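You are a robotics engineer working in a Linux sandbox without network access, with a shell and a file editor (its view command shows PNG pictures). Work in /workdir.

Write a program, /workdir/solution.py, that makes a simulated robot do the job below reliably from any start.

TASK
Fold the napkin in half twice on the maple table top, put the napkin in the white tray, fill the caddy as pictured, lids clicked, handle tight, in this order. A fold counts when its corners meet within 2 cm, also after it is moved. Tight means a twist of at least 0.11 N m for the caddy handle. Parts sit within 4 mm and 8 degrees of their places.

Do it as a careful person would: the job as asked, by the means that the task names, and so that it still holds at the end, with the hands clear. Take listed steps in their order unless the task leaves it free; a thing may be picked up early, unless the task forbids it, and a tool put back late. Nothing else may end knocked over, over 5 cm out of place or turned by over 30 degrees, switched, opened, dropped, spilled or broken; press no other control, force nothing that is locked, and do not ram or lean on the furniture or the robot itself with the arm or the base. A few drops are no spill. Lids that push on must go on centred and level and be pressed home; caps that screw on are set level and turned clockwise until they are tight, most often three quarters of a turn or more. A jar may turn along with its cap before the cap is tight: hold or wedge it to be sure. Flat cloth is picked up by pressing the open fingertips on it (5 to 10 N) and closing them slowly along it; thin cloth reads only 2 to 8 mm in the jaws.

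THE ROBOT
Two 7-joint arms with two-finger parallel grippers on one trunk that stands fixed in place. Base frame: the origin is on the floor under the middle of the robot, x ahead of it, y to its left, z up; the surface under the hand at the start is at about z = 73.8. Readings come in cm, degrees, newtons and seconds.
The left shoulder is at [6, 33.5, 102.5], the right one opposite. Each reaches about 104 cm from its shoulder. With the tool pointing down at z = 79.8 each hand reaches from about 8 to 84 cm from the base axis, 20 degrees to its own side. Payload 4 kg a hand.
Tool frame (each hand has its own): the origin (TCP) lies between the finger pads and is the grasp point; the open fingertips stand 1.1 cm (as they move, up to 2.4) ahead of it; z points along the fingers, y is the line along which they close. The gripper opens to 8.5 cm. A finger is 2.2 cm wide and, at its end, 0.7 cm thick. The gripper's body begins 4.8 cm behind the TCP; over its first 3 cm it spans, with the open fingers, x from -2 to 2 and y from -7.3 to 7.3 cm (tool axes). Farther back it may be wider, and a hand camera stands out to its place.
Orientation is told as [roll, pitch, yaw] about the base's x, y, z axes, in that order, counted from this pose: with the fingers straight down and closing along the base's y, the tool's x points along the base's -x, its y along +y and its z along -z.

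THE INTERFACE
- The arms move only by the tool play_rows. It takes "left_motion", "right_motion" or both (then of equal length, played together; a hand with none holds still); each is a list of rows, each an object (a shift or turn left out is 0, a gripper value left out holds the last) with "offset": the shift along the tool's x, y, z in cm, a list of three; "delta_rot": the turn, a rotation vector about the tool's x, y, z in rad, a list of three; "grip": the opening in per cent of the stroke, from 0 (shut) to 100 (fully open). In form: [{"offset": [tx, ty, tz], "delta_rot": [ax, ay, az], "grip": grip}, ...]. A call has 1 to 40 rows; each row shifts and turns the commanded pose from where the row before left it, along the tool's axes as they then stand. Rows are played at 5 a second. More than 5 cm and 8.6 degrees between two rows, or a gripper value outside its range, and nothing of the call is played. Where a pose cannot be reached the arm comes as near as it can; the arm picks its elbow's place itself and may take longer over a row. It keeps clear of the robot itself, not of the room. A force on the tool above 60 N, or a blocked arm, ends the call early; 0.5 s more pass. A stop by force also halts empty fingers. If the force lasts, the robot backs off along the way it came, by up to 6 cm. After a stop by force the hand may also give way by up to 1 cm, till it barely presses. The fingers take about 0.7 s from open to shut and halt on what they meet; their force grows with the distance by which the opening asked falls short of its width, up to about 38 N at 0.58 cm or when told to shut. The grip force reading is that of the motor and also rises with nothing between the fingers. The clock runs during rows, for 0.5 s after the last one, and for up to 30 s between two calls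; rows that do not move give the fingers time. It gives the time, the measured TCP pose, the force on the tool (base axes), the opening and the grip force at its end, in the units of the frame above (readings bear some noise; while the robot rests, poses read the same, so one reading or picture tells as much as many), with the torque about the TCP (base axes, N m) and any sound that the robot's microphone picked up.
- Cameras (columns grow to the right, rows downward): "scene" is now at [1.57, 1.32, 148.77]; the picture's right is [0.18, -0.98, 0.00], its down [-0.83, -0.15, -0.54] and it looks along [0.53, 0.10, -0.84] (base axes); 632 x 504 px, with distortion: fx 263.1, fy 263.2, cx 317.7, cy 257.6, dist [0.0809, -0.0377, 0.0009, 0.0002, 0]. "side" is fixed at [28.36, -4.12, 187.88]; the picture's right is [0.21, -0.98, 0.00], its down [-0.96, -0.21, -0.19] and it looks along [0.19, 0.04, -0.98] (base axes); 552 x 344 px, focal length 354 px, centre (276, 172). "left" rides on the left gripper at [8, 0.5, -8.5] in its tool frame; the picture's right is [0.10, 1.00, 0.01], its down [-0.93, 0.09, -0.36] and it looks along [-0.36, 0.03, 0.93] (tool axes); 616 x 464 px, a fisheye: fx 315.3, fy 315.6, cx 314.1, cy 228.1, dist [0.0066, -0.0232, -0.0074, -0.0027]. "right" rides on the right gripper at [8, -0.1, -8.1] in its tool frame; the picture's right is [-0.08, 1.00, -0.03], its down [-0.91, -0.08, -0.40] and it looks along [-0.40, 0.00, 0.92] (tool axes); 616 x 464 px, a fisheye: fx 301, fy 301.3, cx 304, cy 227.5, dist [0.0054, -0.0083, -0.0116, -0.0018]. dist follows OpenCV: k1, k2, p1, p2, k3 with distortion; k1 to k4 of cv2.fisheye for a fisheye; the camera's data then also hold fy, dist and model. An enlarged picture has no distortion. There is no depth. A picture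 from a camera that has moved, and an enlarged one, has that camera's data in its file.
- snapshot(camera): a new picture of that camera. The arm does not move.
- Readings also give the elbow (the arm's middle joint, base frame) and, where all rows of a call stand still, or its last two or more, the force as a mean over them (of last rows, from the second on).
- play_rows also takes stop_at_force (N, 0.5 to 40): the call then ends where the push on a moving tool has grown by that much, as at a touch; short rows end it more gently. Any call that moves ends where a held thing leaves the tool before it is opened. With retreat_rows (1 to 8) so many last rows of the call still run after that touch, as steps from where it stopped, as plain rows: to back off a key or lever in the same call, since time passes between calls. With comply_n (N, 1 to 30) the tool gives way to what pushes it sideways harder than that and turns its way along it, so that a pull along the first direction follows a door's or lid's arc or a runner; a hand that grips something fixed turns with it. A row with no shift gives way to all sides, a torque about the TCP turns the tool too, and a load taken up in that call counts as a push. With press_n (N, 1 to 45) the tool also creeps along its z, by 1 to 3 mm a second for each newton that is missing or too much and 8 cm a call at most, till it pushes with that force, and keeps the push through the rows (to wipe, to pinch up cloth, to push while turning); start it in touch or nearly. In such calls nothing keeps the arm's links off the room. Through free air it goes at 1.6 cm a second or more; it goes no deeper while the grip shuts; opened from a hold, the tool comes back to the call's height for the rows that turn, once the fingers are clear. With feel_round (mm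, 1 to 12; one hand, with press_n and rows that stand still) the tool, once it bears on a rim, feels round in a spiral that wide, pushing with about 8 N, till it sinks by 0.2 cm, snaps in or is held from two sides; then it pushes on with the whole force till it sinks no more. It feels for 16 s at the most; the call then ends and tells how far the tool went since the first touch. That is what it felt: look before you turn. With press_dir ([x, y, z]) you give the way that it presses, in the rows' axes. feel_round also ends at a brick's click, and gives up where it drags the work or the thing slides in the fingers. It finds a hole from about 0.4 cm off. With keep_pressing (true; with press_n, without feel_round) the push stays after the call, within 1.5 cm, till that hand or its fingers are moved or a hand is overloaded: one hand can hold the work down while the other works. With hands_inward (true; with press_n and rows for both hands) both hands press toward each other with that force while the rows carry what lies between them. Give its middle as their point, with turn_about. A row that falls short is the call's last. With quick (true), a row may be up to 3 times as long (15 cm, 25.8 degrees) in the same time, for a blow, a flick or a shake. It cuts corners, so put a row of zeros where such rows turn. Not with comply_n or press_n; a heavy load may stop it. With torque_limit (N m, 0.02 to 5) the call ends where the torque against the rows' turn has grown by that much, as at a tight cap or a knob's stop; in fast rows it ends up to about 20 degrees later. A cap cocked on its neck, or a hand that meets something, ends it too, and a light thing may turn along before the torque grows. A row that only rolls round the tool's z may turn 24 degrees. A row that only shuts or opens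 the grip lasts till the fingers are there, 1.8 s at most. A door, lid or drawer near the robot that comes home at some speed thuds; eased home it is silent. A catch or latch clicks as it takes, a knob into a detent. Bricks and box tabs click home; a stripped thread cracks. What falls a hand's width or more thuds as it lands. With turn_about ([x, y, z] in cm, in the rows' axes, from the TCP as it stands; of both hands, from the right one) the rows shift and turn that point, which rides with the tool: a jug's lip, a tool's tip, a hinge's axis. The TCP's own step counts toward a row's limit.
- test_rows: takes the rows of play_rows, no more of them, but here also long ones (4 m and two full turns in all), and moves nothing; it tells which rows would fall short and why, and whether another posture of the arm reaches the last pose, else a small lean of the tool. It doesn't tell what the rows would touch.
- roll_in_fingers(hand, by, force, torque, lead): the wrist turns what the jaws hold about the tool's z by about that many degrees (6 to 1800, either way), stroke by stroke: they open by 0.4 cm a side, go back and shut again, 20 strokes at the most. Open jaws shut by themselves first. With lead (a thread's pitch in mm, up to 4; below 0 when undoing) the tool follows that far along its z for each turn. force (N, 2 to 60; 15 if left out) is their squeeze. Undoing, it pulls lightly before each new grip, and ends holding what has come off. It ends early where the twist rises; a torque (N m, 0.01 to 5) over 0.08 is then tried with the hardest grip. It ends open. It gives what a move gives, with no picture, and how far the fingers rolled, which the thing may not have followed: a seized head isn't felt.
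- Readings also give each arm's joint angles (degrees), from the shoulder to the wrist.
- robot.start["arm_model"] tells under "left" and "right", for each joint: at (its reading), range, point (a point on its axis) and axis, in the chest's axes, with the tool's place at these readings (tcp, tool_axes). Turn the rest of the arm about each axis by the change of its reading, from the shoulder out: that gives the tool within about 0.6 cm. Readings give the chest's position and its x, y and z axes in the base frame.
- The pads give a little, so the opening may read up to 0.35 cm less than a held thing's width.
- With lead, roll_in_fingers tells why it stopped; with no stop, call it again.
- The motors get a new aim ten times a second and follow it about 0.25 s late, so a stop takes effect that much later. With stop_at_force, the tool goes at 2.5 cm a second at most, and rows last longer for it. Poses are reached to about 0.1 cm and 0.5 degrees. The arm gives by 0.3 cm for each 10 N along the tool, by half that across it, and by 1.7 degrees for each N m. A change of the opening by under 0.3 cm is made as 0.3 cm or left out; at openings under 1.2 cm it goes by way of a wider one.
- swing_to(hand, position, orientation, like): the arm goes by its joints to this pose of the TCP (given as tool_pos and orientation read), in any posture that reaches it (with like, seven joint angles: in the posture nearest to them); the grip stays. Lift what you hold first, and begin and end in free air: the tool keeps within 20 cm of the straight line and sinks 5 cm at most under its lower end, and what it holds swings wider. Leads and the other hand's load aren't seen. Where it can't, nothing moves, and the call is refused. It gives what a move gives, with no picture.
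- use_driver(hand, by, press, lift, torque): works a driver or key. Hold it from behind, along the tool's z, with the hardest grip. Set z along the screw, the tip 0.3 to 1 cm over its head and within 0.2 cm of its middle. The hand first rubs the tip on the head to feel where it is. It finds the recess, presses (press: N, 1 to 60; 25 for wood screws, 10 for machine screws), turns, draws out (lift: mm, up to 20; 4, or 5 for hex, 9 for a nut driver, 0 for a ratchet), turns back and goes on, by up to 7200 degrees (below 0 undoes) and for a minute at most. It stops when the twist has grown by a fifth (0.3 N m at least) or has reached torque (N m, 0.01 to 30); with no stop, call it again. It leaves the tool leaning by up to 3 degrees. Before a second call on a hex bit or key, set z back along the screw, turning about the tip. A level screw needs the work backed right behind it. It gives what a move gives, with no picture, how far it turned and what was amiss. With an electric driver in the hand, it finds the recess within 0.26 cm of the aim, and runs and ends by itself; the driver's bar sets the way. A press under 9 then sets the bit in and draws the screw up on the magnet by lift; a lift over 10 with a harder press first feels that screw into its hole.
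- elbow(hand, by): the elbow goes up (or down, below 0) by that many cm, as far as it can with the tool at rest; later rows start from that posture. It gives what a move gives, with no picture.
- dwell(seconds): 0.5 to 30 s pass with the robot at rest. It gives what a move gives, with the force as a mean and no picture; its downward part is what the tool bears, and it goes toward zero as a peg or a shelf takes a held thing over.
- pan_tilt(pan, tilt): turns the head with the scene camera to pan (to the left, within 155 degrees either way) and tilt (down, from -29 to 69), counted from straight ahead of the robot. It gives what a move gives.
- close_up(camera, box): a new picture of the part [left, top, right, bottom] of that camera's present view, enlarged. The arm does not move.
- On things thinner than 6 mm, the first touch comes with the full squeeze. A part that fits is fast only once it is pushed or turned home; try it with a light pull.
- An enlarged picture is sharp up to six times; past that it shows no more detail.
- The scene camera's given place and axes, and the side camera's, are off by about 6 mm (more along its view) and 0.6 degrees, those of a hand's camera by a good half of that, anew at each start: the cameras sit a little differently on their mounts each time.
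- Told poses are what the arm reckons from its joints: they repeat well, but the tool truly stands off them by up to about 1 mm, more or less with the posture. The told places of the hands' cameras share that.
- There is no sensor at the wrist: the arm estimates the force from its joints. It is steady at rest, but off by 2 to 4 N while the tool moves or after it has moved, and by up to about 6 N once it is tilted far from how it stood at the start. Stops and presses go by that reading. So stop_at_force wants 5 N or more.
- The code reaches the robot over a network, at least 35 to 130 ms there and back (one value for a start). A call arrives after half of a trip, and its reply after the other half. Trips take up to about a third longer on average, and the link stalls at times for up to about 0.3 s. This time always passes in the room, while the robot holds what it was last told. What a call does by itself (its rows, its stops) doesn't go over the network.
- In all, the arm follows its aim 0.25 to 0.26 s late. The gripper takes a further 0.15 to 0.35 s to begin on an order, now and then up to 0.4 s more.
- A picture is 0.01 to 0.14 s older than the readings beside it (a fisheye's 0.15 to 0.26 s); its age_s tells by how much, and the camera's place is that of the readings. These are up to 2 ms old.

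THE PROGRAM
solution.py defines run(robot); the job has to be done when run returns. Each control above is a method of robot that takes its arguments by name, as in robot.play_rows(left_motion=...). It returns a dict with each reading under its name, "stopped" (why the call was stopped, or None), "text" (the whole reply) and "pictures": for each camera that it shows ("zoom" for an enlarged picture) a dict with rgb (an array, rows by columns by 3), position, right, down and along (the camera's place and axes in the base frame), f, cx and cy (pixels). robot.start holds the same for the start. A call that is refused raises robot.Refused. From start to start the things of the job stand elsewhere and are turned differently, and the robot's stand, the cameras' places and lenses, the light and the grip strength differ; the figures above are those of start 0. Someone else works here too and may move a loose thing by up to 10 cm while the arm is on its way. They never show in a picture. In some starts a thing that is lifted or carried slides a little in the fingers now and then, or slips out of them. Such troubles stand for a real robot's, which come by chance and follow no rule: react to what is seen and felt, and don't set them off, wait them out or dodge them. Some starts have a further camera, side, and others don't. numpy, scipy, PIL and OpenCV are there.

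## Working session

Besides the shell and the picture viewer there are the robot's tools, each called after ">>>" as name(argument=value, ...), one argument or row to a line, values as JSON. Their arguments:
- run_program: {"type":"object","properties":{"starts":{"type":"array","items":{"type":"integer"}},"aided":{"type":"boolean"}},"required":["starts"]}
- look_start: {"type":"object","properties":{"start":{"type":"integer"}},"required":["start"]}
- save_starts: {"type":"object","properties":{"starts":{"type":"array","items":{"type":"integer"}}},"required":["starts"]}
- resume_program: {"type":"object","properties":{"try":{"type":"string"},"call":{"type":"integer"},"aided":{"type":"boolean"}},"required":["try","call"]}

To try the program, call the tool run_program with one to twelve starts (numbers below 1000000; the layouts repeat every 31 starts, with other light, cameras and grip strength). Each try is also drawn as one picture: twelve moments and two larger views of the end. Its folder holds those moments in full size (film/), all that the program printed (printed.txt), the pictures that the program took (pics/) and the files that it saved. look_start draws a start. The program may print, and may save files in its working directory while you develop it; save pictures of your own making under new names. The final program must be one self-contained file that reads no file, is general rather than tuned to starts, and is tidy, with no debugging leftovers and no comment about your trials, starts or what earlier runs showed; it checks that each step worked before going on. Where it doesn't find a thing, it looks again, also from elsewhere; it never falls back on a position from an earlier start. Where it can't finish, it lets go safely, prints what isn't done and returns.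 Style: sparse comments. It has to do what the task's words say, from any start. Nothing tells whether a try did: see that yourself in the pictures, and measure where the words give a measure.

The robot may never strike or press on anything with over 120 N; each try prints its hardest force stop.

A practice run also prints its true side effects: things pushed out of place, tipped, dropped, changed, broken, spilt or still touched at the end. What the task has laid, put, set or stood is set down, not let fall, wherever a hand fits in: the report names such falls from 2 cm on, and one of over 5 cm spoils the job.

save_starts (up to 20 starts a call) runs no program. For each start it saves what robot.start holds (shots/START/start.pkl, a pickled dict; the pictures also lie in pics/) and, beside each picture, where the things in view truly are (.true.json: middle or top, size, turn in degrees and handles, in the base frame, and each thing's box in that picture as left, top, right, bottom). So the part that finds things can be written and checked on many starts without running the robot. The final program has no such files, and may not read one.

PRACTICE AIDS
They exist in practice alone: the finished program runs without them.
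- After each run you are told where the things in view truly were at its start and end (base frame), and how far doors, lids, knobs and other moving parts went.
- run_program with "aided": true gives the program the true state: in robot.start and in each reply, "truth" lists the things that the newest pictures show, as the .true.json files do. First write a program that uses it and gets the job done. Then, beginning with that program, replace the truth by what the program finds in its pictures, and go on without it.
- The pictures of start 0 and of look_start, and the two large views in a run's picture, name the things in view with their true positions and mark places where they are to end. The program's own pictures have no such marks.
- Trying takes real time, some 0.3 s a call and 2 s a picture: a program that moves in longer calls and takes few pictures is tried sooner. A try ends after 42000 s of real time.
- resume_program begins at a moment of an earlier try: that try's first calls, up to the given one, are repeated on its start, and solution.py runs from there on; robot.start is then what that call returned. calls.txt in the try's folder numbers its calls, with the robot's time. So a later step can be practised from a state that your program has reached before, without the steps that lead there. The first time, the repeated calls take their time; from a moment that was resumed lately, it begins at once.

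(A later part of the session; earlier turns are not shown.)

```bash
cd /workdir && sed -n 720,1040p src/i_napkin.py
```

```text
                break
            log('take', round(cost), plan.pinches[arm][2:], 'proper' * (hold.side == arm.side))  # DEV
            if holder and not self.misses:
                draper.carry(dict(xy=draper.station.xy + 2.5 * unit(plan.pinches[arm].xy - draper.station.xy)))
            try:
                draper.pinch(plan, hold.inward + 90 * arm.side)
                self.merits[arm] = 50 * (hold.side == arm.side)
                return True
            except Missed:
                self.misses.append(plan.pinches[arm].xy)
                self.glance() if holder else self.look()
        return False

    def fetch_corner(self):
        """Slide a near corner to the table's edge and turn it outward, if its hand does not reach it upright."""
        table = self.site.table
        for arm, corner, edge in zip(self.site.bot.arms, self.site.cloth.near_corners(), (1, 0)):
            side_hem, depth = corner.yaw + 90 * edge, table.local(corner.xy)[0]
            spin, offset = wrap(table.yaw + 10 * arm.side - side_hem), spun((3.5, -4.5 * arm.side), side_hem)
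            if norm(corner.xy + 6 * way(side_hem) - arm.shoulder[:2]) > STRETCH and 1.3 < depth < 14 and abs(spin) < 40:
                goal = corner.xy - (depth - 0.3) * table.inward + spun(offset, spin)
                self.draper.slide(corner.xy + offset, side_hem + 90, [(goal, spin)])
                self.look()

    def take_hem(self):
        """Pinch two neighbouring corners at once, where they lie free. A slanting pinch lets a hand lean out farther."""
        self.fetch_corner()
        corners, options = self.site.cloth.near_corners(), []
        for slants in itertools.product((0, 15, 30), repeat=2) if corners else ():
            pinches = [self.corner_hold(*place).pinch._replace(force=15 + 2 * self.hems_taken)
                       for place in zip(corners, (1, 0), slants)]
            if self.is_free(np.array([pinch.xy for pinch in pinches])).all():
                options += [(sum(slants), plan) for plan in (self.plan(*pinches), self.plan(*pinches[::-1]))]
        self.slant, plan = min(options, key=lambda option: 2 * option[0] + option[1].cost, default=(0, None))
        if plan and plan.cost < 140:
            with contextlib.suppress(Missed):
                self.draper.pinch(plan)
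        return bool(self.draper.held)

    def draw_in(self, side, depth, height):
        """Pull the napkin along the lane until all of it, or a corner for the free hand, is on the table."""
        table, held = self.site.table, self.draper.held
        for _ in range(7):
            self.glance()
            tail = table.local(self.site.cloth.spots)[:, 0].min()
            if tail > 0.8 or len(held) == 1 and self.holds(next(iter(held)).other)[0].worth > 80:
                break
            depth += (2 if len(held) == 2 else 3.5) - tail
            depth, height = min(depth, 31), height + max(0, depth - 31) / 0.7
            self.draper.carry(dict(xy=table.spot(depth, side), height=height), speed=1.5)

    def trail(self, first, last):
        """Let the napkin hang from one hand and draw it over the table's edge along the lane."""
        table, lane = self.site.table, self.lane()
        channel = table.spot(0, lane + first)[0] - STAND_FRONT
        self.draper.hang(lane + first, 44, -np.clip(channel - 2, 4, 8))
        self.draper.carry(dict(height=34), dict(xy=table.spot(4, lane + first), height=24),
                          dict(xy=table.spot(14, lane + (first + last) / 2), height=14),
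                          dict(xy=table.spot(30, lane + last), height=9, pitch=-10))
        self.draw_in(lane + last, 30, 9)

    def drape(self, widest, depth):
        """Let the napkin hang taut between both hands and lay it out along the lane, unless it is bunched up."""
        draper, lane = self.draper, self.lane()
        draper.hang(lane - 14 + np.clip(draper.station.span, 20, 28) / 2, 33, 8)
        draper.stretch(widest)
        if draper.station.span < 21:
            draper.let_go([min(draper.held, key=self.merits.get)])
            return
        if draper.station.span < WHOLE_HEM:
            draper.carry(dict(xy=self.site.table.spot(3, lane), height=41, span=draper.station.span - 0.3))
            draper.shake()
        excess = max(0, draper.station.span - NAPKIN)
        depth, height = depth - 0.3 * excess, 4.5 + 0.8 * excess
        draper.carry(dict(xy=self.site.table.spot(-5, lane)))
        draper.drag_in(lane, depth, height)
        self.draw_in(lane, depth, height)

    def shift_aside(self):
        """Lay the napkin out lengthwise, off the parts that it hides or crowds."""
        site, table, lane = self.site, self.site.table, self.lane()
        avoid = np.vstack([self.hidden] + [site.parts[name].xy for name in self.strays(self.claims)] * 100)

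        def covers(sides):
            start, end = table.spot(4, lane + sides[0]), table.spot(33, lane + sides[1])
            return np.sum(np.abs((avoid - start) @ perp(unit(end - start))) < 9)

        if self.take_corner():
            self.trail(*min(itertools.product((0, -9, 9), (11, 0, -10)), key=covers))
            self.draper.lay_down()

    def open_hem(self):
        """The near corners of the draped napkin; none if an edge is turned over, which shortens the hem."""
        cloth = self.site.cloth
        pair = cloth.near_corners() if len(self.draper.held) == 2 and cloth.area > 0.6 * NAPKIN ** 2 else ()
        return pair if pair and norm(pair[0].xy - pair[1].xy) > WHOLE_HEM else ()

    def free_one_hand(self):
        """Keep the better hold, or the one that leaves the other hand a good one."""
        draper = self.draper
        weaker = min(draper.held, key=lambda arm: self.holds(arm.other)[0].worth + self.merits[arm])
        if draper.station.span > NAPKIN:
            draper.carry(dict(span=NAPKIN + 2, height=draper.station.height - 0.4 * (draper.station.span - NAPKIN)))
        draper.let_go([weaker])

    def hand_over(self):
        """Pass the napkin from hand to hand while it lies doubled; once it lies singly, that would only twist it."""
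        draper = self.draper
        for _ in range(6):
            if len(draper.held) == 2:
                self.free_one_hand()
            if not self.take_corner():
                break
            self.folds = 0
            if len(draper.held) == 2:
                with contextlib.suppress(Slipped):
                    self.drape(41, 25)
            if len(draper.held) == 1:
                self.trail(*next(iter(draper.held)).side * np.array([-4, 7]))
            if not draper.held or self.site.cloth.area > 0.56 * NAPKIN ** 2 and 0 < draper.station.span < 34:
                break
            self.merits = {arm: merit - 20 for arm, merit in self.merits.items()}

    def free_length(self):
        """How much cloth lies between the hands and the near hem; None unless both hold it squarely by their corners.

        A side hem that runs over the caddy cannot be judged.
        """
        site, station = self.site, self.draper.station
        lengths = np.array([(station.xy - corner.xy) @ site.table.inward for corner, arm in zip(self.open_hem(), site.bot.arms)
                            if site.room_at(np.linspace(corner.xy, arm.tip[:2], 20), ['napkin', 'tray']).min() > 0] or [FREE_LENGTH])
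        log('lengths', lengths, 'span %.1f' % station.span, 'side', np.array([(c.xy - station.xy) @ site.table.leftward for c in self.open_hem()]))  # DEV
        is_square = station.span > WHOLE_HEM - 0.05 * self.slant and np.abs(lengths - FREE_LENGTH).max() < 0.8
        return lengths.mean() if is_square else None

    def place_for(self, kind, draper, surcharge=lambda place: 0):
        """Where along the table's edge a hand best takes overhanging corners; only the left one can tow to the tray."""
        table, lane, bot = self.site.table, self.lane(), self.site.bot
        choices = itertools.product(bot.arms, range(6, 29, 2)) if kind is Turner else itertools.product([bot.left], range(-16, 29, 2))
        places = [kind(draper, arm, table.spot(-kind.OVERHANG, lane + arm.side * side), table.yaw + arm.side * kind.SKEW)
                  for arm, side in choices]
        costs = [place.cost() + surcharge(place) + 0.3 * abs(table.local(place.corner)[1] - lane) for place in places]
        log('place', kind.__name__, places[np.argmin(costs)].arm.name, round(table.local(places[np.argmin(costs)].corner)[1]), round(min(costs)))  # DEV
        return places[np.argmin(costs)]

    def packet(self):
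        """The folded napkin, if its corners meet. Plies that do not meet make it too large or break its checks.

        The limits begin with a margin of safety, which shrinks each time that the napkin is folded anew.
        """
        site, packet, leeway = self.site, self.site.cloth.packet(self.site.table.yaw), min(self.foldings - 1, 4)
        excess = np.array([packet.length - NAPKIN / max(1, self.folds), packet.depth - NAPKIN / 2])
        if self.folds == 2 and site.in_tray(site.cloth.spots.mean(0), -4.):
            fits = np.abs(excess).max() < 3 and packet.area > 0.2 * NAPKIN ** 2
        else:
            droop = 1.5 * (site.table.local(packet.hem)[:, 0].max() < -1)
            fits = (np.all(excess > (-1.2, -1.2 - droop)) and excess.max() < 0.4 + 0.6 * self.folds + 0.1 * leeway
                    and excess.sum() < 1.2 + 0.8 * self.folds and packet.area > 0.92 * packet.length * packet.depth)
        is_flat = packet.flatness > 0.94 - 0.14 * self.folds - 0.05 * leeway
        return packet if self.folds and fits and is_flat else None

    def fold_once(self, length):
        """Draw half of the napkin in and carry its hem back, so that both hems hang over the table's edge alike."""
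        draper, table = self.draper, self.site.table
        self.place = self.place_for(Turner, draper)
        side = table.local(self.place.corner + NAPKIN / 2 * self.place.frame[0])[1]
        draper.hang(side, 33)
        draper.drag_in(side, length - 4.35)
        self.glance()
        corners(self.site, 'half')  # DEV
        depths, sides = table.local(self.site.cloth.spots).T
        sides = np.clip(sides[np.abs(depths - 3) < 2] - side, -17, 17)
        side += np.clip((sides.min(initial=0) + sides.max(initial=0)) / 2, -1, 1)
        draper.carry(*(dict(xy=table.spot(inward, side), height=height, pitch=-10) for inward, height in BACK_ARCH), speed=1.5)
        corners(self.site, 'down')  # DEV
        draper.drop_hem()
        self.folds, self.foldings = 1, self.foldings + 1
        corners(self.site, 'opened')  # DEV
        self.slide_strip(np.array([table.spot(-5.2, side + end * NAPKIN / 2) for end in (1, -1)]))

    def slide_strip(self, hem):
        """Bring the once folded napkin to where one end overhangs, pressing nearer to the end that has farther to go."""
        table, side = self.site.table, self.place.arm.side
        corner, far = hem[::side]
        yaw = heading(hem[0] - hem[1]) - 90
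        spin = wrap(table.yaw + side * Turner.SKEW - yaw)
        amiss = np.array([0, NAPKIN * way(Turner.SKEW)[1]]) - Turner.OVERHANG - table.local(hem[::side])[:, 0]
        offset = (far - corner) * (1 + abs(amiss[1]) / np.abs(amiss).sum()) / 3 + 9 * way(yaw)
        along = (self.place.corner - corner) @ table.leftward
        goal = corner + spun((amiss[0] + 0.15 * np.sign(amiss[0]), along * (abs(along) > 1.5)), table.yaw) + spun(offset, spin)
        self.draper.slide(corner + offset, yaw + 90, [(goal, spin)])

    def fold_again(self, strip):
        """A deep strip has one short ply, which must overhang too; a shallow one has a hem that hangs out of sight."""
        self.place = self.place or self.place_for(Turner, self.draper)
        table, arm = self.site.table, self.place.arm
        hem = strip.hem + np.interp(strip.depth - NAPKIN / 2, [-3, 0, 0.5, 1.1], [-3, 0, 0, 0.5]) * way(strip.yaw)
        askew = wrap(strip.yaw - table.yaw) - arm.side * Turner.SKEW
        inward, along = table.local(hem[::arm.side][0]) - table.local(self.place.corner)
        if -0.45 < inward < 0.35 and abs(along) < 2.5 and abs(askew) < 3:
            self.place, (corner, target) = None, strip.hem[::arm.side]
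            Turner(self.draper, arm, corner, strip.yaw).turn_over(target)
            self.folds, self.corners_toward = 2, strip.yaw - 135 * arm.side
        else:
            self.slide_strip(hem)

    def into_tray(self, square):
        """Slide the napkin's corners over the table's edge, turned so that they lie on the left, and tow it from there."""
        site, table = self.site, self.site.table
        middle = square.hem.mean(0) + 8.2 * way(square.yaw)
        toward = self.corners_toward + wrap(square.yaw + 45 - self.corners_toward, 90)
        spin = wrap(table.yaw + Tower.SKEW + 135 - toward)
        place = self.place_for(Tower, self.draper)
        here = Tower(self.draper, place.arm, square.hem[0], square.yaw)
        if site.in_tray(middle, -4.):
            self.draper.slide(middle, square.yaw, [(site.tray.xy, wrap(site.tray.yaw - square.yaw, 90))])
        elif site.in_tray(middle, 4.):
            self.folds = 0
        elif abs(spin) < 10 and abs((here.corner - place.corner) @ table.inward) < 0.5 and here.cost() < place.cost() + 25:
            here.tow()
        else:
            halfway = [(table.spot(10, self.lane()), spin / 2)] * int(abs(spin) > 45)
            goal = place.corner + (square.length / 2, 8.2) @ place.frame
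            self.draper.slide(middle, square.yaw, [*halfway, (goal, spin)])
            self.corners_toward = toward + spin

    def look(self):
        site = self.site
        if self.folds:
            site.park()
            site.look_at_tray()
            with contextlib.suppress(Trouble):
                site.look_at_cloth(site.table.spot(12, self.lane()), 32)
                site.look_at_cloth(site.cloth.spots.mean(0), 17)
        else:
            site.survey()
        if site.cloth.area < SMALLEST_HEAP:
            site.explore()
        self.hidden = self.hidden[site.cloth.read(site.cloth.mask, self.hidden) > 0.5]
        snapshot(self.site); p = self.site.cloth.packet(self.site.table.yaw)  # DEV
        log('packet', self.site.table.local(p.hem).round(1).tolist(), np.round(p[2:], 2)) if self.folds else 0  # DEV
        corner_zoom(site) if self.folds == 2 else 0  # DEV

    def glance(self):
        self.site.look_at_cloth(self.site.table.spot(17, self.lane()))
        snapshot(self.site)  # DEV

    def start_over(self):
        if not self.clear_lane():
            self.shift_aside()
        elif not self.folds and self.hems_taken < 3 and self.take_hem():
            self.hems_taken += 1
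            self.drape(NAPKIN, 29.8)
            if not self.open_hem():
                self.hems_taken += 1
            elif length := self.free_length():
                self.fold_once(length)
        else:
            self.hems_taken = 0
            self.hand_over()
        self.put_down()

    def is_hanging(self):
        station = self.draper.station
        return bool(self.draper.held) and (station.height > 20 or self.site.table.local(station.xy)[0] < 15)

    def put_down(self):
        """Lay down what is still held; where it hangs, draw it onto the table first."""
        draper = self.draper
        for attempt in range(3):
            with contextlib.suppress(Trouble):
                if self.is_hanging() and (attempt or draper.stuck or len(draper.held) == 2):
                    draper.unwind(self.lane())
                if self.is_hanging():
                    self.trail(0, 0)
        draper.stuck = None
        if draper.held:
            draper.lay_down()

    def is_done(self):
        return bool(self.folds == 2 and self.packet()) and self.site.in_tray(self.site.cloth.spots, 0.).mean() > 0.97

    def fold_away(self):
        """Take the napkin on step by step, each time from how it is seen to lie."""
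        stages = []
        for _ in range(60):
            stages.append(self.folds)
            packet = self.packet() if stages[-10:] != [self.folds] * 10 else None
            try:
                if packet:
                    (self.fold_again if self.folds == 1 else self.into_tray)(packet)
                else:
                    self.start_over()
            except Trouble as trouble:
                print(f'{trouble}; looking again')
                self.put_down()
            self.look()
            if self.is_done():
                return
            if SPY.over(): break  # DEV
        raise Trouble('the napkin does not lie folded in the tray')
```

```bash
cd /workdir && cat src/h_cloth.py src/j_main.py && cat dev/devlib.py
```

```text
NAPKIN, CHECK, HEM = 32., 1.165, 0.855

Corner = collections.namedtuple('Corner', 'xy yaw score plain')
Packet = collections.namedtuple('Packet', 'hem yaw length depth area flatness')
Border = collections.namedtuple('Border', 'xy yaw plainness')


def standard(values):
    values = values - values.mean(-1, keepdims=True)
    return values / (np.linalg.norm(values, axis=-1, keepdims=True) + 1e-9)


def checkedness(blue, window):
    """How well the samples in a window show stripes along both of its axes, from 0 to about 1."""
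    waves = [np.abs(standard(blue) @ np.exp(1j * np.pi * part(window) / CHECK)) for part in (np.real, np.imag)]
    return 2 * np.min(waves, 0) / np.sqrt(len(window))


class Cloth(Photo):
    """The checked napkin as a picture shows it."""

    def __init__(self, site, view, middle, half):
        self.table = table = site.table
        self.eye = view.eye
        self.view = view  # DEV
        super().__init__(view, middle, half, site.level(0.2), 0.15)
        self.blue = -self.tint.real - self.tint.imag
        open_top = table.in_view(view, self.xy, table.z, 5) & ~self.covered(view, table.z, site.posts(['napkin', 'tray']))
        open_top &= self.rgb.max(2) > 25
        checks = open_top & (self.blue > 0.2) & (hue_gap(self.tint, 'blue') < 35)
        checks = self.reshaped(self.reshaped(checks, cv2.MORPH_OPEN, 0.15), cv2.MORPH_CLOSE, 1.1)
        near = ndimage.distance_transform_edt(~self.largest(checks)) * self.cell
        bare = ~self.covered(view, table.z, site.posts(['napkin'])) & ~site.in_tray(self.xy, 0.)
        bare &= (table.local(self.xy)[..., 0] > -0.3) | (self.rgb.max(2) > 0.75 * np.median(self.rgb.max(2)[near < 1]))
        pale = table.woodiness(self.tint) < 0.5
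        self.mask = self.largest(self.reshaped(open_top & pale & (near <= 1.9 * bare), cv2.MORPH_OPEN, 0.3))
        self.spots = self.xy[self.mask]
        self.area = len(self.spots) * self.cell ** 2

    def reshaped(self, mask, operation, radius):
        return cv2.morphologyEx(mask.astype(np.uint8), operation, self.disc(radius)) > 0

    @staticmethod
    def largest(mask):
        labels, count = ndimage.label(mask)
        return labels == 1 + np.argmax(np.bincount(labels.ravel(), minlength=2)[1:])

    def covered(self, view, z, posts):
        """The cells that these posts hide."""
        mask = np.zeros((self.n, self.n), np.uint8)
        for *xy, radius, top in posts:
            ends = self.to_cells([xy, view.eye[:2] + (xy - view.eye[:2]) * (view.eye[2] - z) / (view.eye[2] - z - top)])
            cv2.line(mask, *np.round(ends).astype(int).tolist(), 1, int(2 * radius / self.cell) + 2)
        return mask > 0

    def pick(self, raster, places):
        cells = (places - complex(*self.origin)) / self.cell + (0.5 + 0.5j)
        return raster[cells.imag.astype(int).clip(0, self.n - 1), cells.real.astype(int).clip(0, self.n - 1)]

    def likely_corners(self):
        """Places that look like the napkin's own corners. Their edges run along yaw and yaw + 90 degrees."""
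        steps = HEM + (np.arange(-2, 9) + 0.5) * CHECK / 3
        patch = np.add.outer(steps, 1j * steps).ravel()
        patch = patch[np.abs(patch) < 4.3]
        around = np.r_[steps - 0.5j, 1j * steps - 0.5]
        first, second = ((-1) ** ((part(patch) - HEM) // CHECK) for part in (np.real, np.imag))
        patterns = standard(np.array([first + second, first - second]))
        share = self.mean(self.mask, 2.5)
        rim = self.reshaped(self.mask, cv2.MORPH_DILATE, 0.7) & (share > 0.14) & (share < 0.33)
        places, yaws = self.xy[rim] @ [1, 1j], np.arange(0, 360, 4)
        scores = np.zeros((self.n, self.n))
        kinds = np.zeros((self.n, self.n), int)
        trials = []
        for spin in np.exp(1j * np.radians(yaws)):
            inner, outer = (np.add.outer(places, offsets * spin) for offsets in (patch, around))
            shape = self.pick(self.mask, inner).mean(1) ** 2 * (1 - self.pick(self.mask, outer).mean(1))
            trials += list(np.abs(patterns @ standard(self.pick(self.blue, inner)).T) * shape)
        scores[rim], kinds[rim] = np.max(trials, 0), np.argmax(trials, 0)
        return [Corner(xy, yaws[kinds[cell] // 2], score, kinds[cell] % 2 == 0)
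                for xy, cell, score in self.peaks(scores, 0.55, 6, 3.) if self.table.local(xy)[0] > -2.5]

    @property
    def corners(self):
        """The corners that lie flat and free."""
        return [corner for corner in self.likely_corners if corner.score > 0.7]

    def near_corners(self):
        """The two corners of a whole hem that lies stretched out nearest to the robot, or none."""
        def is_hem(a, b):
            length, course = norm(a.xy - b.xy), heading(b.xy - a.xy)
            askew = max(abs(wrap(course - a.yaw)), abs(wrap(course + 90 - b.yaw)))
            if NAPKIN - 0.9 < length < NAPKIN + 1.5 and askew < 12:
                return a.score + b.score > 1.35
            return a.plain != b.plain and 22 < length < NAPKIN + 1.5 and askew < 30 and min(a.score, b.score) > 0.7

        pairs = [pair for pair in itertools.permutations(self.likely_corners, 2) if is_hem(*pair)]
        return min(pairs, key=lambda pair: self.table.local(pair[0].xy + pair[1].xy)[0], default=())

    def footprint(self):
        """The spots that are cloth even if the heap stands up and hides the table behind it."""
        sight = self.spots - self.eye[:2]
        return self.spots[self.read(self.mask, self.spots + 2.2 * sight / (self.eye[2] - self.table.z)) > 0.5]

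    def border(self):
        """Points a centimetre apart, anticlockwise round the cloth, and how plainly each lies on a flat, straight hem."""
        line = max(cv2.findContours(self.mask.astype(np.uint8), cv2.RETR_EXTERNAL, cv2.CHAIN_APPROX_NONE)[0], key=len)
        line = ndimage.gaussian_filter1d(self.to_xy(line[::-1, 0]), 2, axis=0, mode='wrap') @ [1, 1j]
        walked = np.cumsum(np.abs(line - np.roll(line, 1)))
        line = np.interp(np.arange(1, walked[-1]), walked, line)
        chords = np.roll(line, -3) - np.roll(line, 3)
        window = np.add.outer(np.arange(-7.5, 8), 1j * np.arange(1, 9)).ravel() * CHECK / 4
        blue = self.pick(self.blue, line[:, None] + np.outer(chords / np.abs(chords), window))
        plainness = checkedness(blue, window) * np.interp(np.abs(chords), [5.5, 5.85], [0, 1])
        return Border(np.c_[line.real, line.imag], np.degrees(np.angle(chords)), plainness)

    def inner_spots(self):
        depth = ndimage.distance_transform_edt(self.mask) * self.cell
        return self.xy[depth >= min(6., 0.9 * depth.max())]

    def packet(self, facing):
        """The folded cloth as a rectangle that faces about this way. The hem is its near side, from left to right."""
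        yaw = facing + wrap(cv2.minAreaRect(self.spots.astype(np.float32))[2] - facing, 90)
        ahead, aside = (self.spots @ way(yaw + np.array([0, 90]))).T
        hem = []
        for side in (1, -1):
            near = ahead[side * aside > (side * aside).max() - 4].min()
            hem.append(spun((near, side * (side * aside[ahead < near + 4]).max()), yaw))
        depths = [np.ptp(ahead[np.abs(aside - middle) < 1]) for middle in np.percentile(aside, [15, 30, 50, 70, 85])]
        return Packet(np.array(hem), heading(hem[0] - hem[1]) - 90, norm(hem[0] - hem[1]), np.median(depths), self.area,
                      max(self.regularity(self.spots.mean(0), yaw + tweak) for tweak in range(-8, 9, 2)))

    def regularity(self, middle, yaw):
        """How evenly the checks run on round about a place."""
        window = np.add.outer(np.arange(-15, 15), 1j * np.arange(-15, 15)).ravel() * CHECK / 3
        return checkedness(self.pick(self.blue, complex(*middle) + window * complex(*way(yaw))), window)

    def posts(self):
        """The heap as upright cylinders, highest in its middle."""
        depth = (ndimage.distance_transform_edt(self.mask) * self.cell)[::8, ::8]
        keep = (depth > 0.5) & ((depth < 2) | (np.indices(depth.shape) % 2 == 0).all(0))
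        return [(*xy, min(d, 2.), min(1 + d, 4.5)) for xy, d in zip(self.xy[::8, ::8][keep], depth[keep])]


def give_up(site):
    """Bring down whatever the hands still hold, and let go of it."""
    for arm in site.bot.arms:
        with contextlib.suppress(Trouble):
            if arm.gap > 0.08 and arm.reading('gripper_force') > 10:
                arm.move(at(arm.pos, min(arm.pos[2], site.level(2.5))), speed=0.5, stop_at_force=6)
                arm.grip(arm.gap + 1.5)
                arm.move(arm.within_reach(arm.pos + 8 * UP, arm.axes), speed=2)


def run(robot):
    site = Site(Bot(robot))
    to_do = ['fold the napkin twice and put it in the tray', 'fill the caddy']
    try:
        site.explore()
        site.feel_table()
        site.calibrate()
        picker = Picker(site)
        Folder(picker).fold_away()
        del to_do[0]
        Assembly(picker).build()
        print('The napkin lies folded in the tray and the caddy is filled.')
    except Exception as trouble:
        print(f'Stopped: {trouble}. Not done: {"; ".join(to_do)}.')
        give_up(site)
    with contextlib.suppress(Trouble):
        site.park()


# ---- dev helpers ----
import time, pickle, os, re
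_LOG = open('log.txt', 'w', buffering=1)
np.set_printoptions(precision=2, suppress=True, linewidth=200)
def log(*a): _LOG.write(' '.join(map(str,a))+'\n')
def print(*a): log('PRINT',SPY.n,*a)
class Spy:
    def __init__(s, robot):
        s._r = robot; s.Refused = robot.Refused; s.n = 0; s.t0 = time.time(); s.truth = {}
        s.resumed = None
        s.start = robot.start
        if 'arm_model' not in robot.start or robot.start.get('time_s', 1) > 0:
            k = int(re.search(r'start(\d+)', os.getcwd()).group(1))
            s.start = pickle.load(open(f'/workdir/dev/starts/{k}.pkl', 'rb')); s.resumed = robot.start
        else:
            k = int(re.search(r'start(\d+)', os.getcwd()).group(1))
            pickle.dump(dict(robot.start), open(f'/workdir/dev/starts/{k}.pkl', 'wb'))
        s.k = k; s.begin = s.now = robot.start.get('time_s', 0)
        for t in (s.start.get('truth') or []) + (robot.start.get('truth') or []): s.truth[t['name']] = t
    def over(s): return s.now > s.begin + P.get('cap', 600)
    def __getattr__(s, name):
        def f(**kw):
            t = time.time(); s.n += 1
            try: o = getattr(s._r, name)(**kw)
            except s.Refused as e:
                log(f'  #{s.n} {name} REFUSED {e}'); raise
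            if s.resumed is not None and not s.begin: s.begin = o.get('time_s', 0)
            s.now = o.get('time_s', s.now)
            for th in o.get('truth') or []: s.truth[th['name']] = th
            hs = [h for h in ('left', 'right') if h + '_motion' in kw or kw.get('hand') == h]
            ex = ' '.join(f"{h[0].upper()} {o[h+'_tool_pos']} {o[h+'_orientation']} F{o[h+'_force']} g{o[h+'_finger_gap']} j{[round(x) for x in o[h+'_joint angles']]}" for h in hs if h + '_tool_pos' in o)
            opt = {k: v for k, v in kw.items() if 'motion' not in k and k not in ('hand', 'position', 'orientation', 'like')}
            log(f"  #{s.n} {name} {opt or ''} r{time.time()-t:.1f} t{o.get('time_s','')} {ex} {(o.get('stopped') or '')[:150]}")
            return o
        return f
def dev_bot(robot):
    global SPY
    SPY = Spy(robot); bot = Bot(SPY)
    if SPY.resumed is not None:
        bot.state.update(SPY.resumed)
        if 'left_tool_pos' not in SPY.resumed: bot.wait(0.5)
        bot.look('scene')
    return bot
def nap(tag=''):
    n = SPY.truth.get('napkin')
    if n: log('NAP', tag, n['own_corners'], 'open', n['lies_open'], 'top', n['top_z'], {k: v for k, v in n.items() if k not in ('own_corners', 'lies_open', 'top_z', 'box', 'name', 'corners')})
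    return n and np.array(n['own_corners'])

FS=[]
_fi=Folder.__init__
def _finit(s,p): _fi(s,p); FS[:]=[s]
Folder.__init__=_finit
def checkpoint(site,tag):
    """state for resume_program"""
    b=site.bot; plain=lambda s:s and tuple(s)
    d=dict(errors=b.errors,whites=b.whites,wood=b.wood,table=dict(site.table.__dict__),caddy=plain(site.caddy),tray=plain(site.tray),parts={n:tuple(p) for n,p in site.parts.items()},
           fitted=site.fitted,ahead=site.ahead,arm=site.arm.name,heap=site.heap,n=SPY.n,F=[(f.folds,f.place and (f.place.arm.name,f.place.corner,f.place.yaw+90*f.place.arm.side),f.corners_toward) for f in FS])
    pickle.dump(d,open(f'state_{tag}.pkl','wb'))
def restore(site,path):
    d=pickle.load(open(path,'rb')); b=site.bot
    b.errors,b.whites,b.wood=d['errors'],d['whites'],d['wood']; site.table=Table.__new__(Table); site.table.__dict__.update(d['table'])
    site.caddy,site.tray=Sighting(*d['caddy']),Sighting(*d['tray']); site.parts={n:Sighting(*p) for n,p in d['parts'].items()}
    site.fitted,site.ahead,site.arm,site.heap=d['fitted'],d['ahead'],getattr(b,d['arm']),d['heap']; SPY.n+=d['n']
def check(site):
    T=SPY.truth
    nm=lambda n:'caddy handle' if n[1]=='wooden' else n[1]+(' sprinkle shaker' if n[0].endswith('shaker') else ' shaker lid')
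    if T: log('CHECK z %.2f'%(site.table.z-T['maple table top']['top'][2]),len(site.parts),np.array([norm(p.xy-T[nm(n)]['centre'][:2]) for n,p in site.parts.items() if nm(n) in T]))
def guarded(f):
    def run(robot):
        try: f(dev_bot(robot))
        except Exception:
            import traceback; log(traceback.format_exc())
    return run
SHOTS=[0]
def snapshot(site):
    """table-aligned top view with mask outline and corners"""
    tb,c=site.table,site.cloth; k=0.14
    S,Tt=np.meshgrid(np.arange(42,-4,-k),np.arange(80,20,-k),indexing='ij')
    xy=tb.corner+S[...,None]*tb.inward+Tt[...,None]*tb.leftward
    im=c.view.sample(np.dstack([xy,np.full(S.shape,tb.z+.2)])).copy()
    m=c.read(c.mask,xy)>0.5; im[m&~ndimage.binary_erosion(m)]=(0,255,0)
    px=lambda p:tuple(int(v) for v in ((np.array([42,80])-tb.local(p))/k)[::-1])
    for q in c.corners: cv2.circle(im,px(q.xy),7,(255,0,0),1)
    n=SPY.truth.get('napkin')
    if n:
        cs=np.array(n['own_corners'])
        for i,p in enumerate(cs): cv2.putText(im,str(i),px(p),0,0.45,(255,255,0),1)
        D=np.linalg.norm(cs[:,None]-cs,axis=2)
        log('NAP',SHOTS[0],'call',SPY.n,n['lies_open'],*((' '.join('%.1f,%.1f,%.1f'%(*tb.local(p),p[2]-tb.z) for p in cs),'near',np.sort(D,1)[:,1].round(1),'spread %.1f'%D.max()) if np.sort(D,1)[:,1].max()<6 else ()))
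    cv2.imwrite(f'pics/9{SHOTS[0]:02d}.png',im[:,:,::-1]); checkpoint(site,SHOTS[0]); dump(site,SHOTS[0]); SHOTS[0]+=1
def dump(site,tag):
    d=dict(site.cloth.view.__dict__); d['rgb']=cv2.imencode('.jpg',d['rgb'],[cv2.IMWRITE_JPEG_QUALITY,98,cv2.IMWRITE_JPEG_SAMPLING_FACTOR,cv2.IMWRITE_JPEG_SAMPLING_FACTOR_444])[1]
    pickle.dump((d,SPY.truth.get('napkin')),open(f'view_{tag}.pkl','wb'))
def resumed(bot,run,tag):
    site=Site(bot); restore(site,f'/workdir/runs/{run}/state_{tag}.pkl'); site.survey(); SHOTS[0]=10*(tag//10+1)
    F=Folder(Picker(site))
    for f in pickle.load(open(f'/workdir/runs/{run}/state_{tag}.pkl','rb')).get('F',[]):
        F.foldings=1; F.folds,F.corners_toward=f[0],f[2]; F.place=f[1] and Turner(F.draper,getattr(bot,f[1][0]),*f[1][1:])
    return site,F
def hanging(site,tag='HANG',arms=None):
    if not SPY.truth: return
    b=site.bot; tb=site.table; m=np.mean([a.tip for a in arms or b.arms],0); keep(b.zoom('scene',m-7*UP,16))
    log(tag,' '.join('%.1f,%.1f,%.1f'%(*(tb.local(p)-tb.local(m)),p[2]-m[2]) for p in np.array(SPY.truth['napkin']['own_corners'])))

import json
P={}
def params(**d):
    q=json.load(open('/workdir/dev/queue.json')); P.update(d)
    if q: P.update(q[0]); log('PARAMS',q[0]); json.dump(q[1:],open('/workdir/dev/queue.json','w'))
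KEPT=[0]
def keep(view,flip=False):
    cv2.imwrite(f'pics/k{KEPT[0]:02d}.png',view.rgb[::-1,::-1,::-1] if flip else view.rgb[:,:,::-1]); KEPT[0]+=1
def lag(site):
    if not P.get('lag'): return
    b=site.bot; b.wait(0.5); c=np.array(SPY.truth['napkin']['own_corners']); log(' lag',np.linalg.norm(c-b.right.tip,axis=1).round(1),b.left.gap,b.right.gap)
def lag2(site,tag=''):
    b=site.bot; b.wait(0.5); c=site.table.local(np.array(SPY.truth['napkin']['own_corners']))
    log(' ',tag,'len %.1f lag %.1f %.1f across %.1f %.1f s %.1f %.1f mid %.1f'%(c[0,1]-c[1,1],c[3,1]-c[0,1],c[1,1]-c[2,1],c[3,0]-c[0,0],c[2,0]-c[1,0],c[0,0],c[1,0],c[:,1].mean()-site.table.local(b.right.tip)[1]),b.left.gap,b.right.gap)
def ridge(site):
    if SPY.truth: keep(site.bot.zoom('scene',(site.bot.left.tip+site.bot.right.tip)/2,14))
def corners(site,tag=''):
    if not SPY.truth: return
    site.bot.look('scene'); tb=site.table
    log(' ',tag,' '.join('%.1f,%.1f,%.1f'%(*tb.local(p),p[2]-tb.z) for p in np.array(SPY.truth['napkin']['own_corners'])),'g',site.bot.left.gap,site.bot.right.gap,'call',SPY.n)
def verdict(site):
    if not SPY.truth: return
    site.park(); site.bot.look('scene'); T=SPY.truth; c=T['sprinkle caddy']; z=T['maple table top']['top'][2]; c0=[t for t in SPY.start['truth'] if t['name']=='sprinkle caddy'][0]
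    f=lambda n,xy:'%.2f/%.1f'%(norm(np.array(T[n]['centre'][:2])-xy),T[n]['centre'][2]-z) if n in T else '?'
    yaw=site.caddy.yaw+wrap(c['yaw']-site.caddy.yaw,90); w=lambda k:np.array(c['centre'][:2])+spun(WELLS[k],yaw)
    log('END caddy %.1f %d'%(norm(np.subtract(c['centre'],c0['centre'])),wrap(c['yaw']-c0['yaw'])),'H',f('caddy handle',c['centre'][:2]),'S',*[f(k+' sprinkle shaker',w(k)) for k in WELLS],'L',*[f(k+' shaker lid',w(k)) for k in WELLS])
def corner_zoom(site):
    return
    if not SPY.truth: return
    c=np.array(SPY.truth['napkin']['own_corners']); v=site.bot.zoom('scene',c.mean(0),5); keep(v)
    d=dict(v.__dict__); d['rgb']=cv2.imencode('.png',d['rgb'])[1]; pickle.dump((d,c),open(f'corner_{SHOTS[0]-1}.pkl','wb'))
def in_hand(site,arm):
    if not SPY.truth: return
    c=np.array(SPY.truth['napkin']['own_corners']); y,l=yaw_and_lean(arm.axes)
    if norm(c.mean(0)-arm.tip)<5: log('  inhand',' '.join('%.1f,%.1f,%.1f'%tuple(p) for p in (c-arm.tip)@arm.axes),'spread %.1f'%np.linalg.norm(c[:,None]-c,axis=2).max(),'yaw %d lean %d h %.1f g %.2f'%(y,norm(l),arm.tip[2]-site.table.z,arm.gap))
```

```bash
cd /workdir && cat src/g_caddy.py && cat dev/f5.py dev/sp.py dev/st.py dev/t5.py dev/t3.py dev/t9.py dev/t11.py
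```

```text
WELL_FLOOR, STUD_REST, LID_SEAT = 0.8, 3., 6.2
THREAD_PITCH, FREE_TURNS = 0.1, 5.2


class Assembly:
    """Builds the caddy: the handle, then the shakers, then their lids."""

    def __init__(self, picker):
        self.picker, self.site, self.bot, self.arm = picker, picker.site, picker.bot, picker.arm
        self.home = self.site.caddy

    def relocate_caddy(self, view):
        site = self.site
        top = site.level(CADDY_HEIGHT)
        caddy = (find_caddy(view, site.caddy.xy, 12, top, within(site.caddy.xy, 2))
                 or find_caddy(view, site.caddy.xy, 22, top, site.table.in_view))
        if not caddy:
            raise Trouble('the caddy is not in view')
        moved = norm(caddy.xy - site.caddy.xy) + abs(wrap(caddy.yaw - site.caddy.yaw)) / 12
        site.caddy = caddy
        return moved

    def bring(self, goal, skip):
        """Carry the held part over its goal in the caddy, look at both and give the pose that seats it."""
        picker = self.picker
        for _ in range(3):
            stances = picker.placings(goal(), skip=skip)
            best = int(np.argmin([stance.cost for stance in stances]))
            aside = stances[best]._replace(pos=stances[best].pos - 3 * at(unit(stances[best].axes[:2, 0]), 0))
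            view = picker.hover(aside, height=7.5)
            if picker.has_slid(view):
                raise Trouble(f'the {title(picker.name)} slid in the fingers')
            if self.relocate_caddy(view) < 1.5:
                return view, lambda mark: picker.placings(mark, [ALL_ROUND[best]], skip)[0]
        raise Trouble('the caddy keeps moving')

    def feel_in(self, stance):
        self.arm.play([{}] * 5, press_n=8, feel_round=3, press_dir=(self.arm.axes.T @ -UP).tolist())
        self.arm.move(at(self.arm.pos, stance.pos[2] - 0.4), speed=0.3, stop_at_force=6)
        return self.arm.pos[2] - stance.pos[2]

    def mount_handle(self):
        site, picker = self.site, self.picker
        picker.take(HANDLE, lambda part: picker.grips(HANDLE, part, [0])[0])

        def goal():
            return at(site.caddy.xy, site.level(STUD_REST + HANDLE_LENGTH))

        stance = self.bring(goal, ['caddy'])[1](goal())
        if picker.lower(stance, 2.2) > 0.25 and self.feel_in(stance) > 0.25:
            raise Trouble('the handle did not go on the stud')
        picker.name = None
        site.fitted[HANDLE] = CADDY_HEIGHT + HANDLE_LENGTH

    def roll(self, angle, step=23., sink=0., **options):
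        count = int(np.ceil(abs(angle) / step)) or 1
        row = {'delta_rot': [0, 0, np.radians(angle) / count], 'offset': [0, 0, sink / count]}
        return self.arm.play([row] * count, **options)

    def wound(self):
        """How far the wrist has rolled clockwise from its middle."""
        return self.arm.side * self.arm.joints[6]

    def regrip_knob(self, wound=-160.):
        """Open, roll the wrist back, and shut again round the knob where the picture shows the caddy."""
        arm, site = self.arm, self.site
        arm.grip(4.4)
        self.roll(wound - self.wound())
        self.relocate_caddy(self.bot.look(arm.name))
        arm.move(at(site.caddy.xy, site.level(11.2)), tool(yaw_and_lean(arm.axes)[0]))
        arm.grip(0)
        if arm.gap < 2.2:
            self.picker.let_go(4.6)
            raise Trouble('the fingers missed the knob')

    def twist_of(self, angle, step):
        self.roll(angle, step, press_n=6)
        return self.arm.reading('ft_torque')[2]

    def tighten(self):
        """Turn under a light press, which keeps the caddy from turning along; true once the twist is there."""
        twists = [0.]
        while len(twists) < 15 and self.wound() < 105:
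            twists.append(self.twist_of(24, 8))
            if twists[-1] > 0.15 and twists[-1] + twists[-2] > 0.36:
                twist = np.mean([self.twist_of(3, 1.5) for _ in range(10)])
                log('twists', np.array(twists), round(twist, 2))  # DEV
                if twist > 0.18:
                    return True
        return False

    def spin_on(self):
        """Run the handle down its thread in long strokes, as long as the caddy does not turn along."""
        left = 360 * FREE_TURNS
        for _ in range(9):
            before = self.site.caddy.yaw
            self.regrip_knob()
            if left < 20 or abs(wrap(self.site.caddy.yaw - before)) > 15:
                break
            angle = min(left, 155 - self.wound())
            self.arm.play([{'offset': [0, 0, 0.1]}])
            self.roll(angle, sink=THREAD_PITCH * angle / 360)
            left -= angle

    def return_to_knob(self):
        site, picker = self.site, self.picker
        for _ in range(3):
            view = picker.hover(picker.grips(HANDLE, site.caddy._replace(foot=STUD_REST), [0])[0], 4.6)
            if self.relocate_caddy(view) < 0.5:
                break
        if not site.sight(view, HANDLE, site.caddy.xy, 1., STUD_REST - 0.3):
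            del site.fitted[HANDLE]
            raise Trouble('the handle is off the stud')
        self.regrip_knob()

    def screw_handle(self):
        if HANDLE in self.site.fitted:
            self.return_to_knob()
        else:
            self.mount_handle()
            self.home = self.site.caddy
            self.spin_on()
        for _ in range(10):
            if self.tighten():
                return self.set_caddy_back()
            self.regrip_knob()
        self.picker.let_go(4.6)
        raise Trouble('the handle does not get tight')

    def set_caddy_back(self):
        """Where the caddy has turned along, lift it by its handle and set it down as it stood."""
        arm, site, home = self.arm, self.site, self.home
        self.regrip_knob(60.)
        if abs(wrap(site.caddy.yaw - home.yaw)) > 10 or norm(site.caddy.xy - home.xy) > 2:
            pos, R = at(home.xy, arm.pos[2]), turn(UP, home.yaw - site.caddy.yaw) @ arm.axes
            arm.shift(0.5 * UP, speed=0.3)
            arm.move(pos + 0.5 * UP, R, speed=0.6)
            arm.move(pos - 0.3 * UP, R, speed=0.2, stop_at_force=6)
            site.caddy = home
        self.picker.let_go(4.6)

    def seat_shaker(self, colour):
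        site, picker, name = self.site, self.picker, ('shaker', colour)
        picker.take(name, picker.chooser(name, Sighting(site.well(colour), 0., foot=WELL_FLOOR)))

        def goal():
            return at(site.well(colour), site.level(WELL_FLOOR + SHAKER_HEIGHT))

        stance = self.bring(goal, [])[1](goal())
        self.arm.move(at(stance.pos, self.arm.pos[2]), stance.axes)
        if picker.lower(stance, 3.) > 0.4 and self.feel_in(stance) > 0.4:
            raise Trouble(f'the {title(name)} did not go into its well')
        picker.check_hold()
        site.fitted[name] = WELL_FLOOR + SHAKER_HEIGHT
        picker.let_go()

    def set_lid(self, colour):
        """Set a lid on its shaker; one that lies there without having clicked is set anew."""
        site, picker, name, shaker = self.site, self.picker, ('lid', colour), ('shaker', colour)
        if site.fitted.pop(name, None):
            site.parts[name] = Sighting(site.well(colour), 0., foot=LID_SEAT)
        picker.take(name, picker.chooser(name, Sighting(site.well(colour), 0., foot=LID_SEAT), [shaker]))
        top = site.level(LID_SEAT + LID_HEIGHT)
        view, seat = self.bring(lambda: at(site.well(colour), top), [shaker])
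        seen = site.sight(view, shaker, site.well(colour), 0.6, WELL_FLOOR)
        log('shaker off well', seen and seen.xy - site.well(colour)) if not seen or norm(seen.xy - site.well(colour)) > 0.2 else 0  # DEV
        stance = seat(at(seen.xy if seen else site.well(colour), top))
        self.arm.move(at(stance.pos, self.arm.pos[2]), stance.axes)
        if picker.lower(stance, 2.2, 8) > 0.3 and self.feel_in(stance) > 0.3:
            raise Trouble(f'the {title(name)} does not sit on its shaker')
        picker.check_hold()
        site.fitted[name] = LID_SEAT + LID_HEIGHT
        picker.let_go(rise=2.6)

    def press_lid(self, colour, heard):
        """Press on the lid with the shut fingertips, harder each time until it clicks, and then home."""
        site, arm = self.site, self.arm
        arm.grip(0)
        R = arm.axes
        pos = at(site.well(colour), site.level(LID_SEAT + LID_HEIGHT)) - tip_reach(0) * R[:, 2]
        pos += R[:, 0] * np.clip(15 * R[2, 0], -1, 1)
        arm.move(pos + 0.4 * UP, R, speed=1.)
        press = functools.partial(arm.play, [{}] * 5, press_dir=(R.T @ -UP).tolist())
        for force in (24, 34, 45):
            press(press_n=force)
            if self.bot.clicks > heard:
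                z = arm.pos[2]  # DEV
                press(press_n=max(force, 30))
                log('lid', force, round(z - pos[2], 2), round(arm.pos[2] - pos[2], 2))  # DEV
                break
        arm.move(pos + 6 * UP, R, speed=2.)

    def close_shaker(self, colour):
        heard = self.bot.clicks
        self.set_lid(colour)
        self.press_lid(colour, heard)
        if self.bot.clicks == heard:
            raise Trouble(f'the {colour} lid did not click')

    def build(self):
        self.picker.persist(self.screw_handle, tries=8)
        for step in (self.seat_shaker, self.close_shaker):
            for colour in sorted(WELLS, key=lambda colour: -norm(self.site.well(colour) - self.arm.shoulder[:2])):
                self.picker.persist(step, colour)
# fold 2 results: ply corners (along, across, z) relative to the lower pair's mean
import re,os,sys,glob,numpy as np
C=lambda l:np.array([[float(v) for v in m] for m in re.findall(r'(-?[\d.]+),(-?[\d.]+),(-?[\d.]+)',l)])
lo_,hi_=int(sys.argv[1]),int(sys.argv[2]) if len(sys.argv)>2 else 999
for d in sorted(glob.glob('runs/*_start*')):
    if not lo_<=int(d[5:8])<=hi_ or not os.path.exists(d+'/log.txt'): continue
    L=open(d+'/log.txt').read().split('\n')
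    for i,l in enumerate(L):
        if not l.startswith('  over'): continue
        try:
            back=lambda s:next(x for x in L[i::-1] if x.startswith(s))
            tip0,*c0=C(back('  taken')); c0=np.array(c0); post=C(next(x for x in L[i:] if x.startswith('NAP ')))
        except StopIteration: continue
        if len(post)<4: continue
        mv=np.linalg.norm(c0-tip0,axis=1)<8
        if mv.sum()!=2: continue
        u=(c0[~mv].mean(0)-c0[mv].mean(0))[:2]; u/=np.linalg.norm(u); v=np.array([u[1],-u[0]]); v*=np.sign(v[0])
        q=np.c_[(post[:,:2]-post[~mv,:2].mean(0))@np.array([u,v]).T,post[:,2]]
        a,b=(q[m][np.argsort(q[m][:,2])] for m in (~mv,mv)); f=lambda p:'%4.1f,%4.1f'%tuple(p[:2])
        P=[x for x in L if x.startswith('PARAMS')]
        print(d[5:].replace('_start','/').ljust(7),'spr %.1f'%np.linalg.norm(post[:,None]-post,axis=2).max(),'land',f(b.mean(0)),'low',f(a[1]-a[0]),'up',f(b[1]-b[0]),'z %.1f'%b[1,2],re.sub(r"'at': \[.*?\],?|['{} ]",'',P[0][7:])[:70] if P else '')
# sp.py run# : every square seen after fold 2: spread:length,depth,flatness (T = in the tray)
import glob,re,sys,os
for d in sorted(glob.glob('runs/*_start*'),key=lambda d:int(d[5:].split('_')[0])):
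    if int(d[5:].split('_')[0])<int(sys.argv[1]) or not os.path.exists(d+'/log.txt'): continue
    L=[l for l in open(d+'/log.txt').read().split('\n') if not l.startswith('  #')]; out=[]
    for a,b in zip(L,L[1:]):
        if a.startswith('  over') and out: out.append('||')
        if a.startswith('NAP ') and 'spread' in a and b.startswith('packet') and float(a.split()[-1])<9:
            v=[float(x) for x in b.split(']]')[-1].strip(' []').split()]; t=float(a.split()[5].split(',')[1]); z=min(float(c.split(',')[2]) for c in a.split()[5:9])
            out.append('%s%s:%.1f,%.1f,%s'%('T'*(z>0.3 and t>60),a.split()[-1],v[0],v[1],'%.2f'%v[3] if len(v)>3 else ''))
    if out: print(d[5:].replace('_start','/').ljust(7),*out)
# st.py run# : every strip seen: corner gaps:length,depth,flatness
import glob,re,sys,os
for d in sorted(glob.glob('runs/*_start*'),key=lambda d:int(d[5:].split('_')[0])):
    if int(d[5:].split('_')[0])<int(sys.argv[1]) or not os.path.exists(d+'/log.txt'): continue
    L=[l for l in open(d+'/log.txt').read().split('\n') if not l.startswith('  #')]; out=[]
    if not any(l.startswith('  opened') for l in L): continue
    for a,b in zip(L,L[1:]):
        if a.startswith('  opened') and out: out.append('||')
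        if a.startswith('NAP ') and 'spread' in a and b.startswith('packet') and float(a.split()[-1])>28:
            v=[float(x) for x in b.split(']]')[-1].strip(' []').split()]; n=max(float(x) for x in re.search(r'near \[(.*?)\]',a)[1].split())
            out.append('%.1f:%.1f,%.1f,%.2f'%(n,v[0]-32,v[1]-16,v[3]))
    if out: print(d[5:].replace('_start','/').ljust(7),*out)
@guarded
def run(bot):
    P['cap']=650
    site=Site(bot)
    site.explore(); site.feel_table(); site.calibrate(); check(site); snapshot(site)
    p=Picker(site); F=Folder(p); log('lane',F.lane())
    try: F.fold_away(); log('NAPKIN DONE',SPY.now)
    except Trouble as t: log('NAPKIN FAILED',t)
@guarded
def run(bot):
    P['cap']=1500
    site=Site(bot)
    site.explore(); site.feel_table(); site.calibrate(); check(site); snapshot(site)
    p=Picker(site); F=Folder(p); log('lane',F.lane())
    try: F.fold_away(); log('NAPKIN DONE',SPY.now)
    except Trouble as t: log('NAPKIN FAILED',t); return
    keep(bot.zoom('scene',at(site.tray.xy,site.table.z),17))
    try: Assembly(p).build()
    finally: verdict(site); keep(bot.zoom('scene',at(site.caddy.xy,site.table.z+3),12))
# second fold from a resumed moment
TAGS={21:('122_start21',11),27:('122_start27',16),28:('122_start28',14),20:('122_start20',20)}
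@guarded
def run(bot):
    params(lean=Turner.LEAN,short=Turner.SHORT,across=Turner.ACROSS,arch=ARCH[:],tow=0,cap=260,at=None)
    site,F=resumed(bot,*(P['at'] or TAGS[SPY.k])); F.look()
    Turner.LEAN,Turner.SHORT,Turner.ACROSS=P['lean'],P['short'],P['across']; ARCH[:]=P['arch']
    for _ in range(5):
        try: F.fold_again(site.cloth.packet(site.table.yaw))
        except Trouble as t: log('TROUBLE',t)
        F.look()
        if F.folds==2: break
    keep(bot.zoom('scene',at(site.cloth.spots.mean(0),site.table.z),11))
    if P['tow']:
        F.fold_away(); keep(bot.zoom('scene',at(site.tray.xy,site.table.z),15))
@guarded
def run(bot):
    params(at=('148_start146',12),cap=330)
    site,F=resumed(bot,*P['at']); snapshot(site)
    _h=F.draper.stretch
    def st(m): _h(m); hanging(site)
    F.draper.stretch=st
    try: F.fold_away(); log('NAPKIN DONE',SPY.now)
    except Trouble as t: log('NAPKIN FAILED',t)
```

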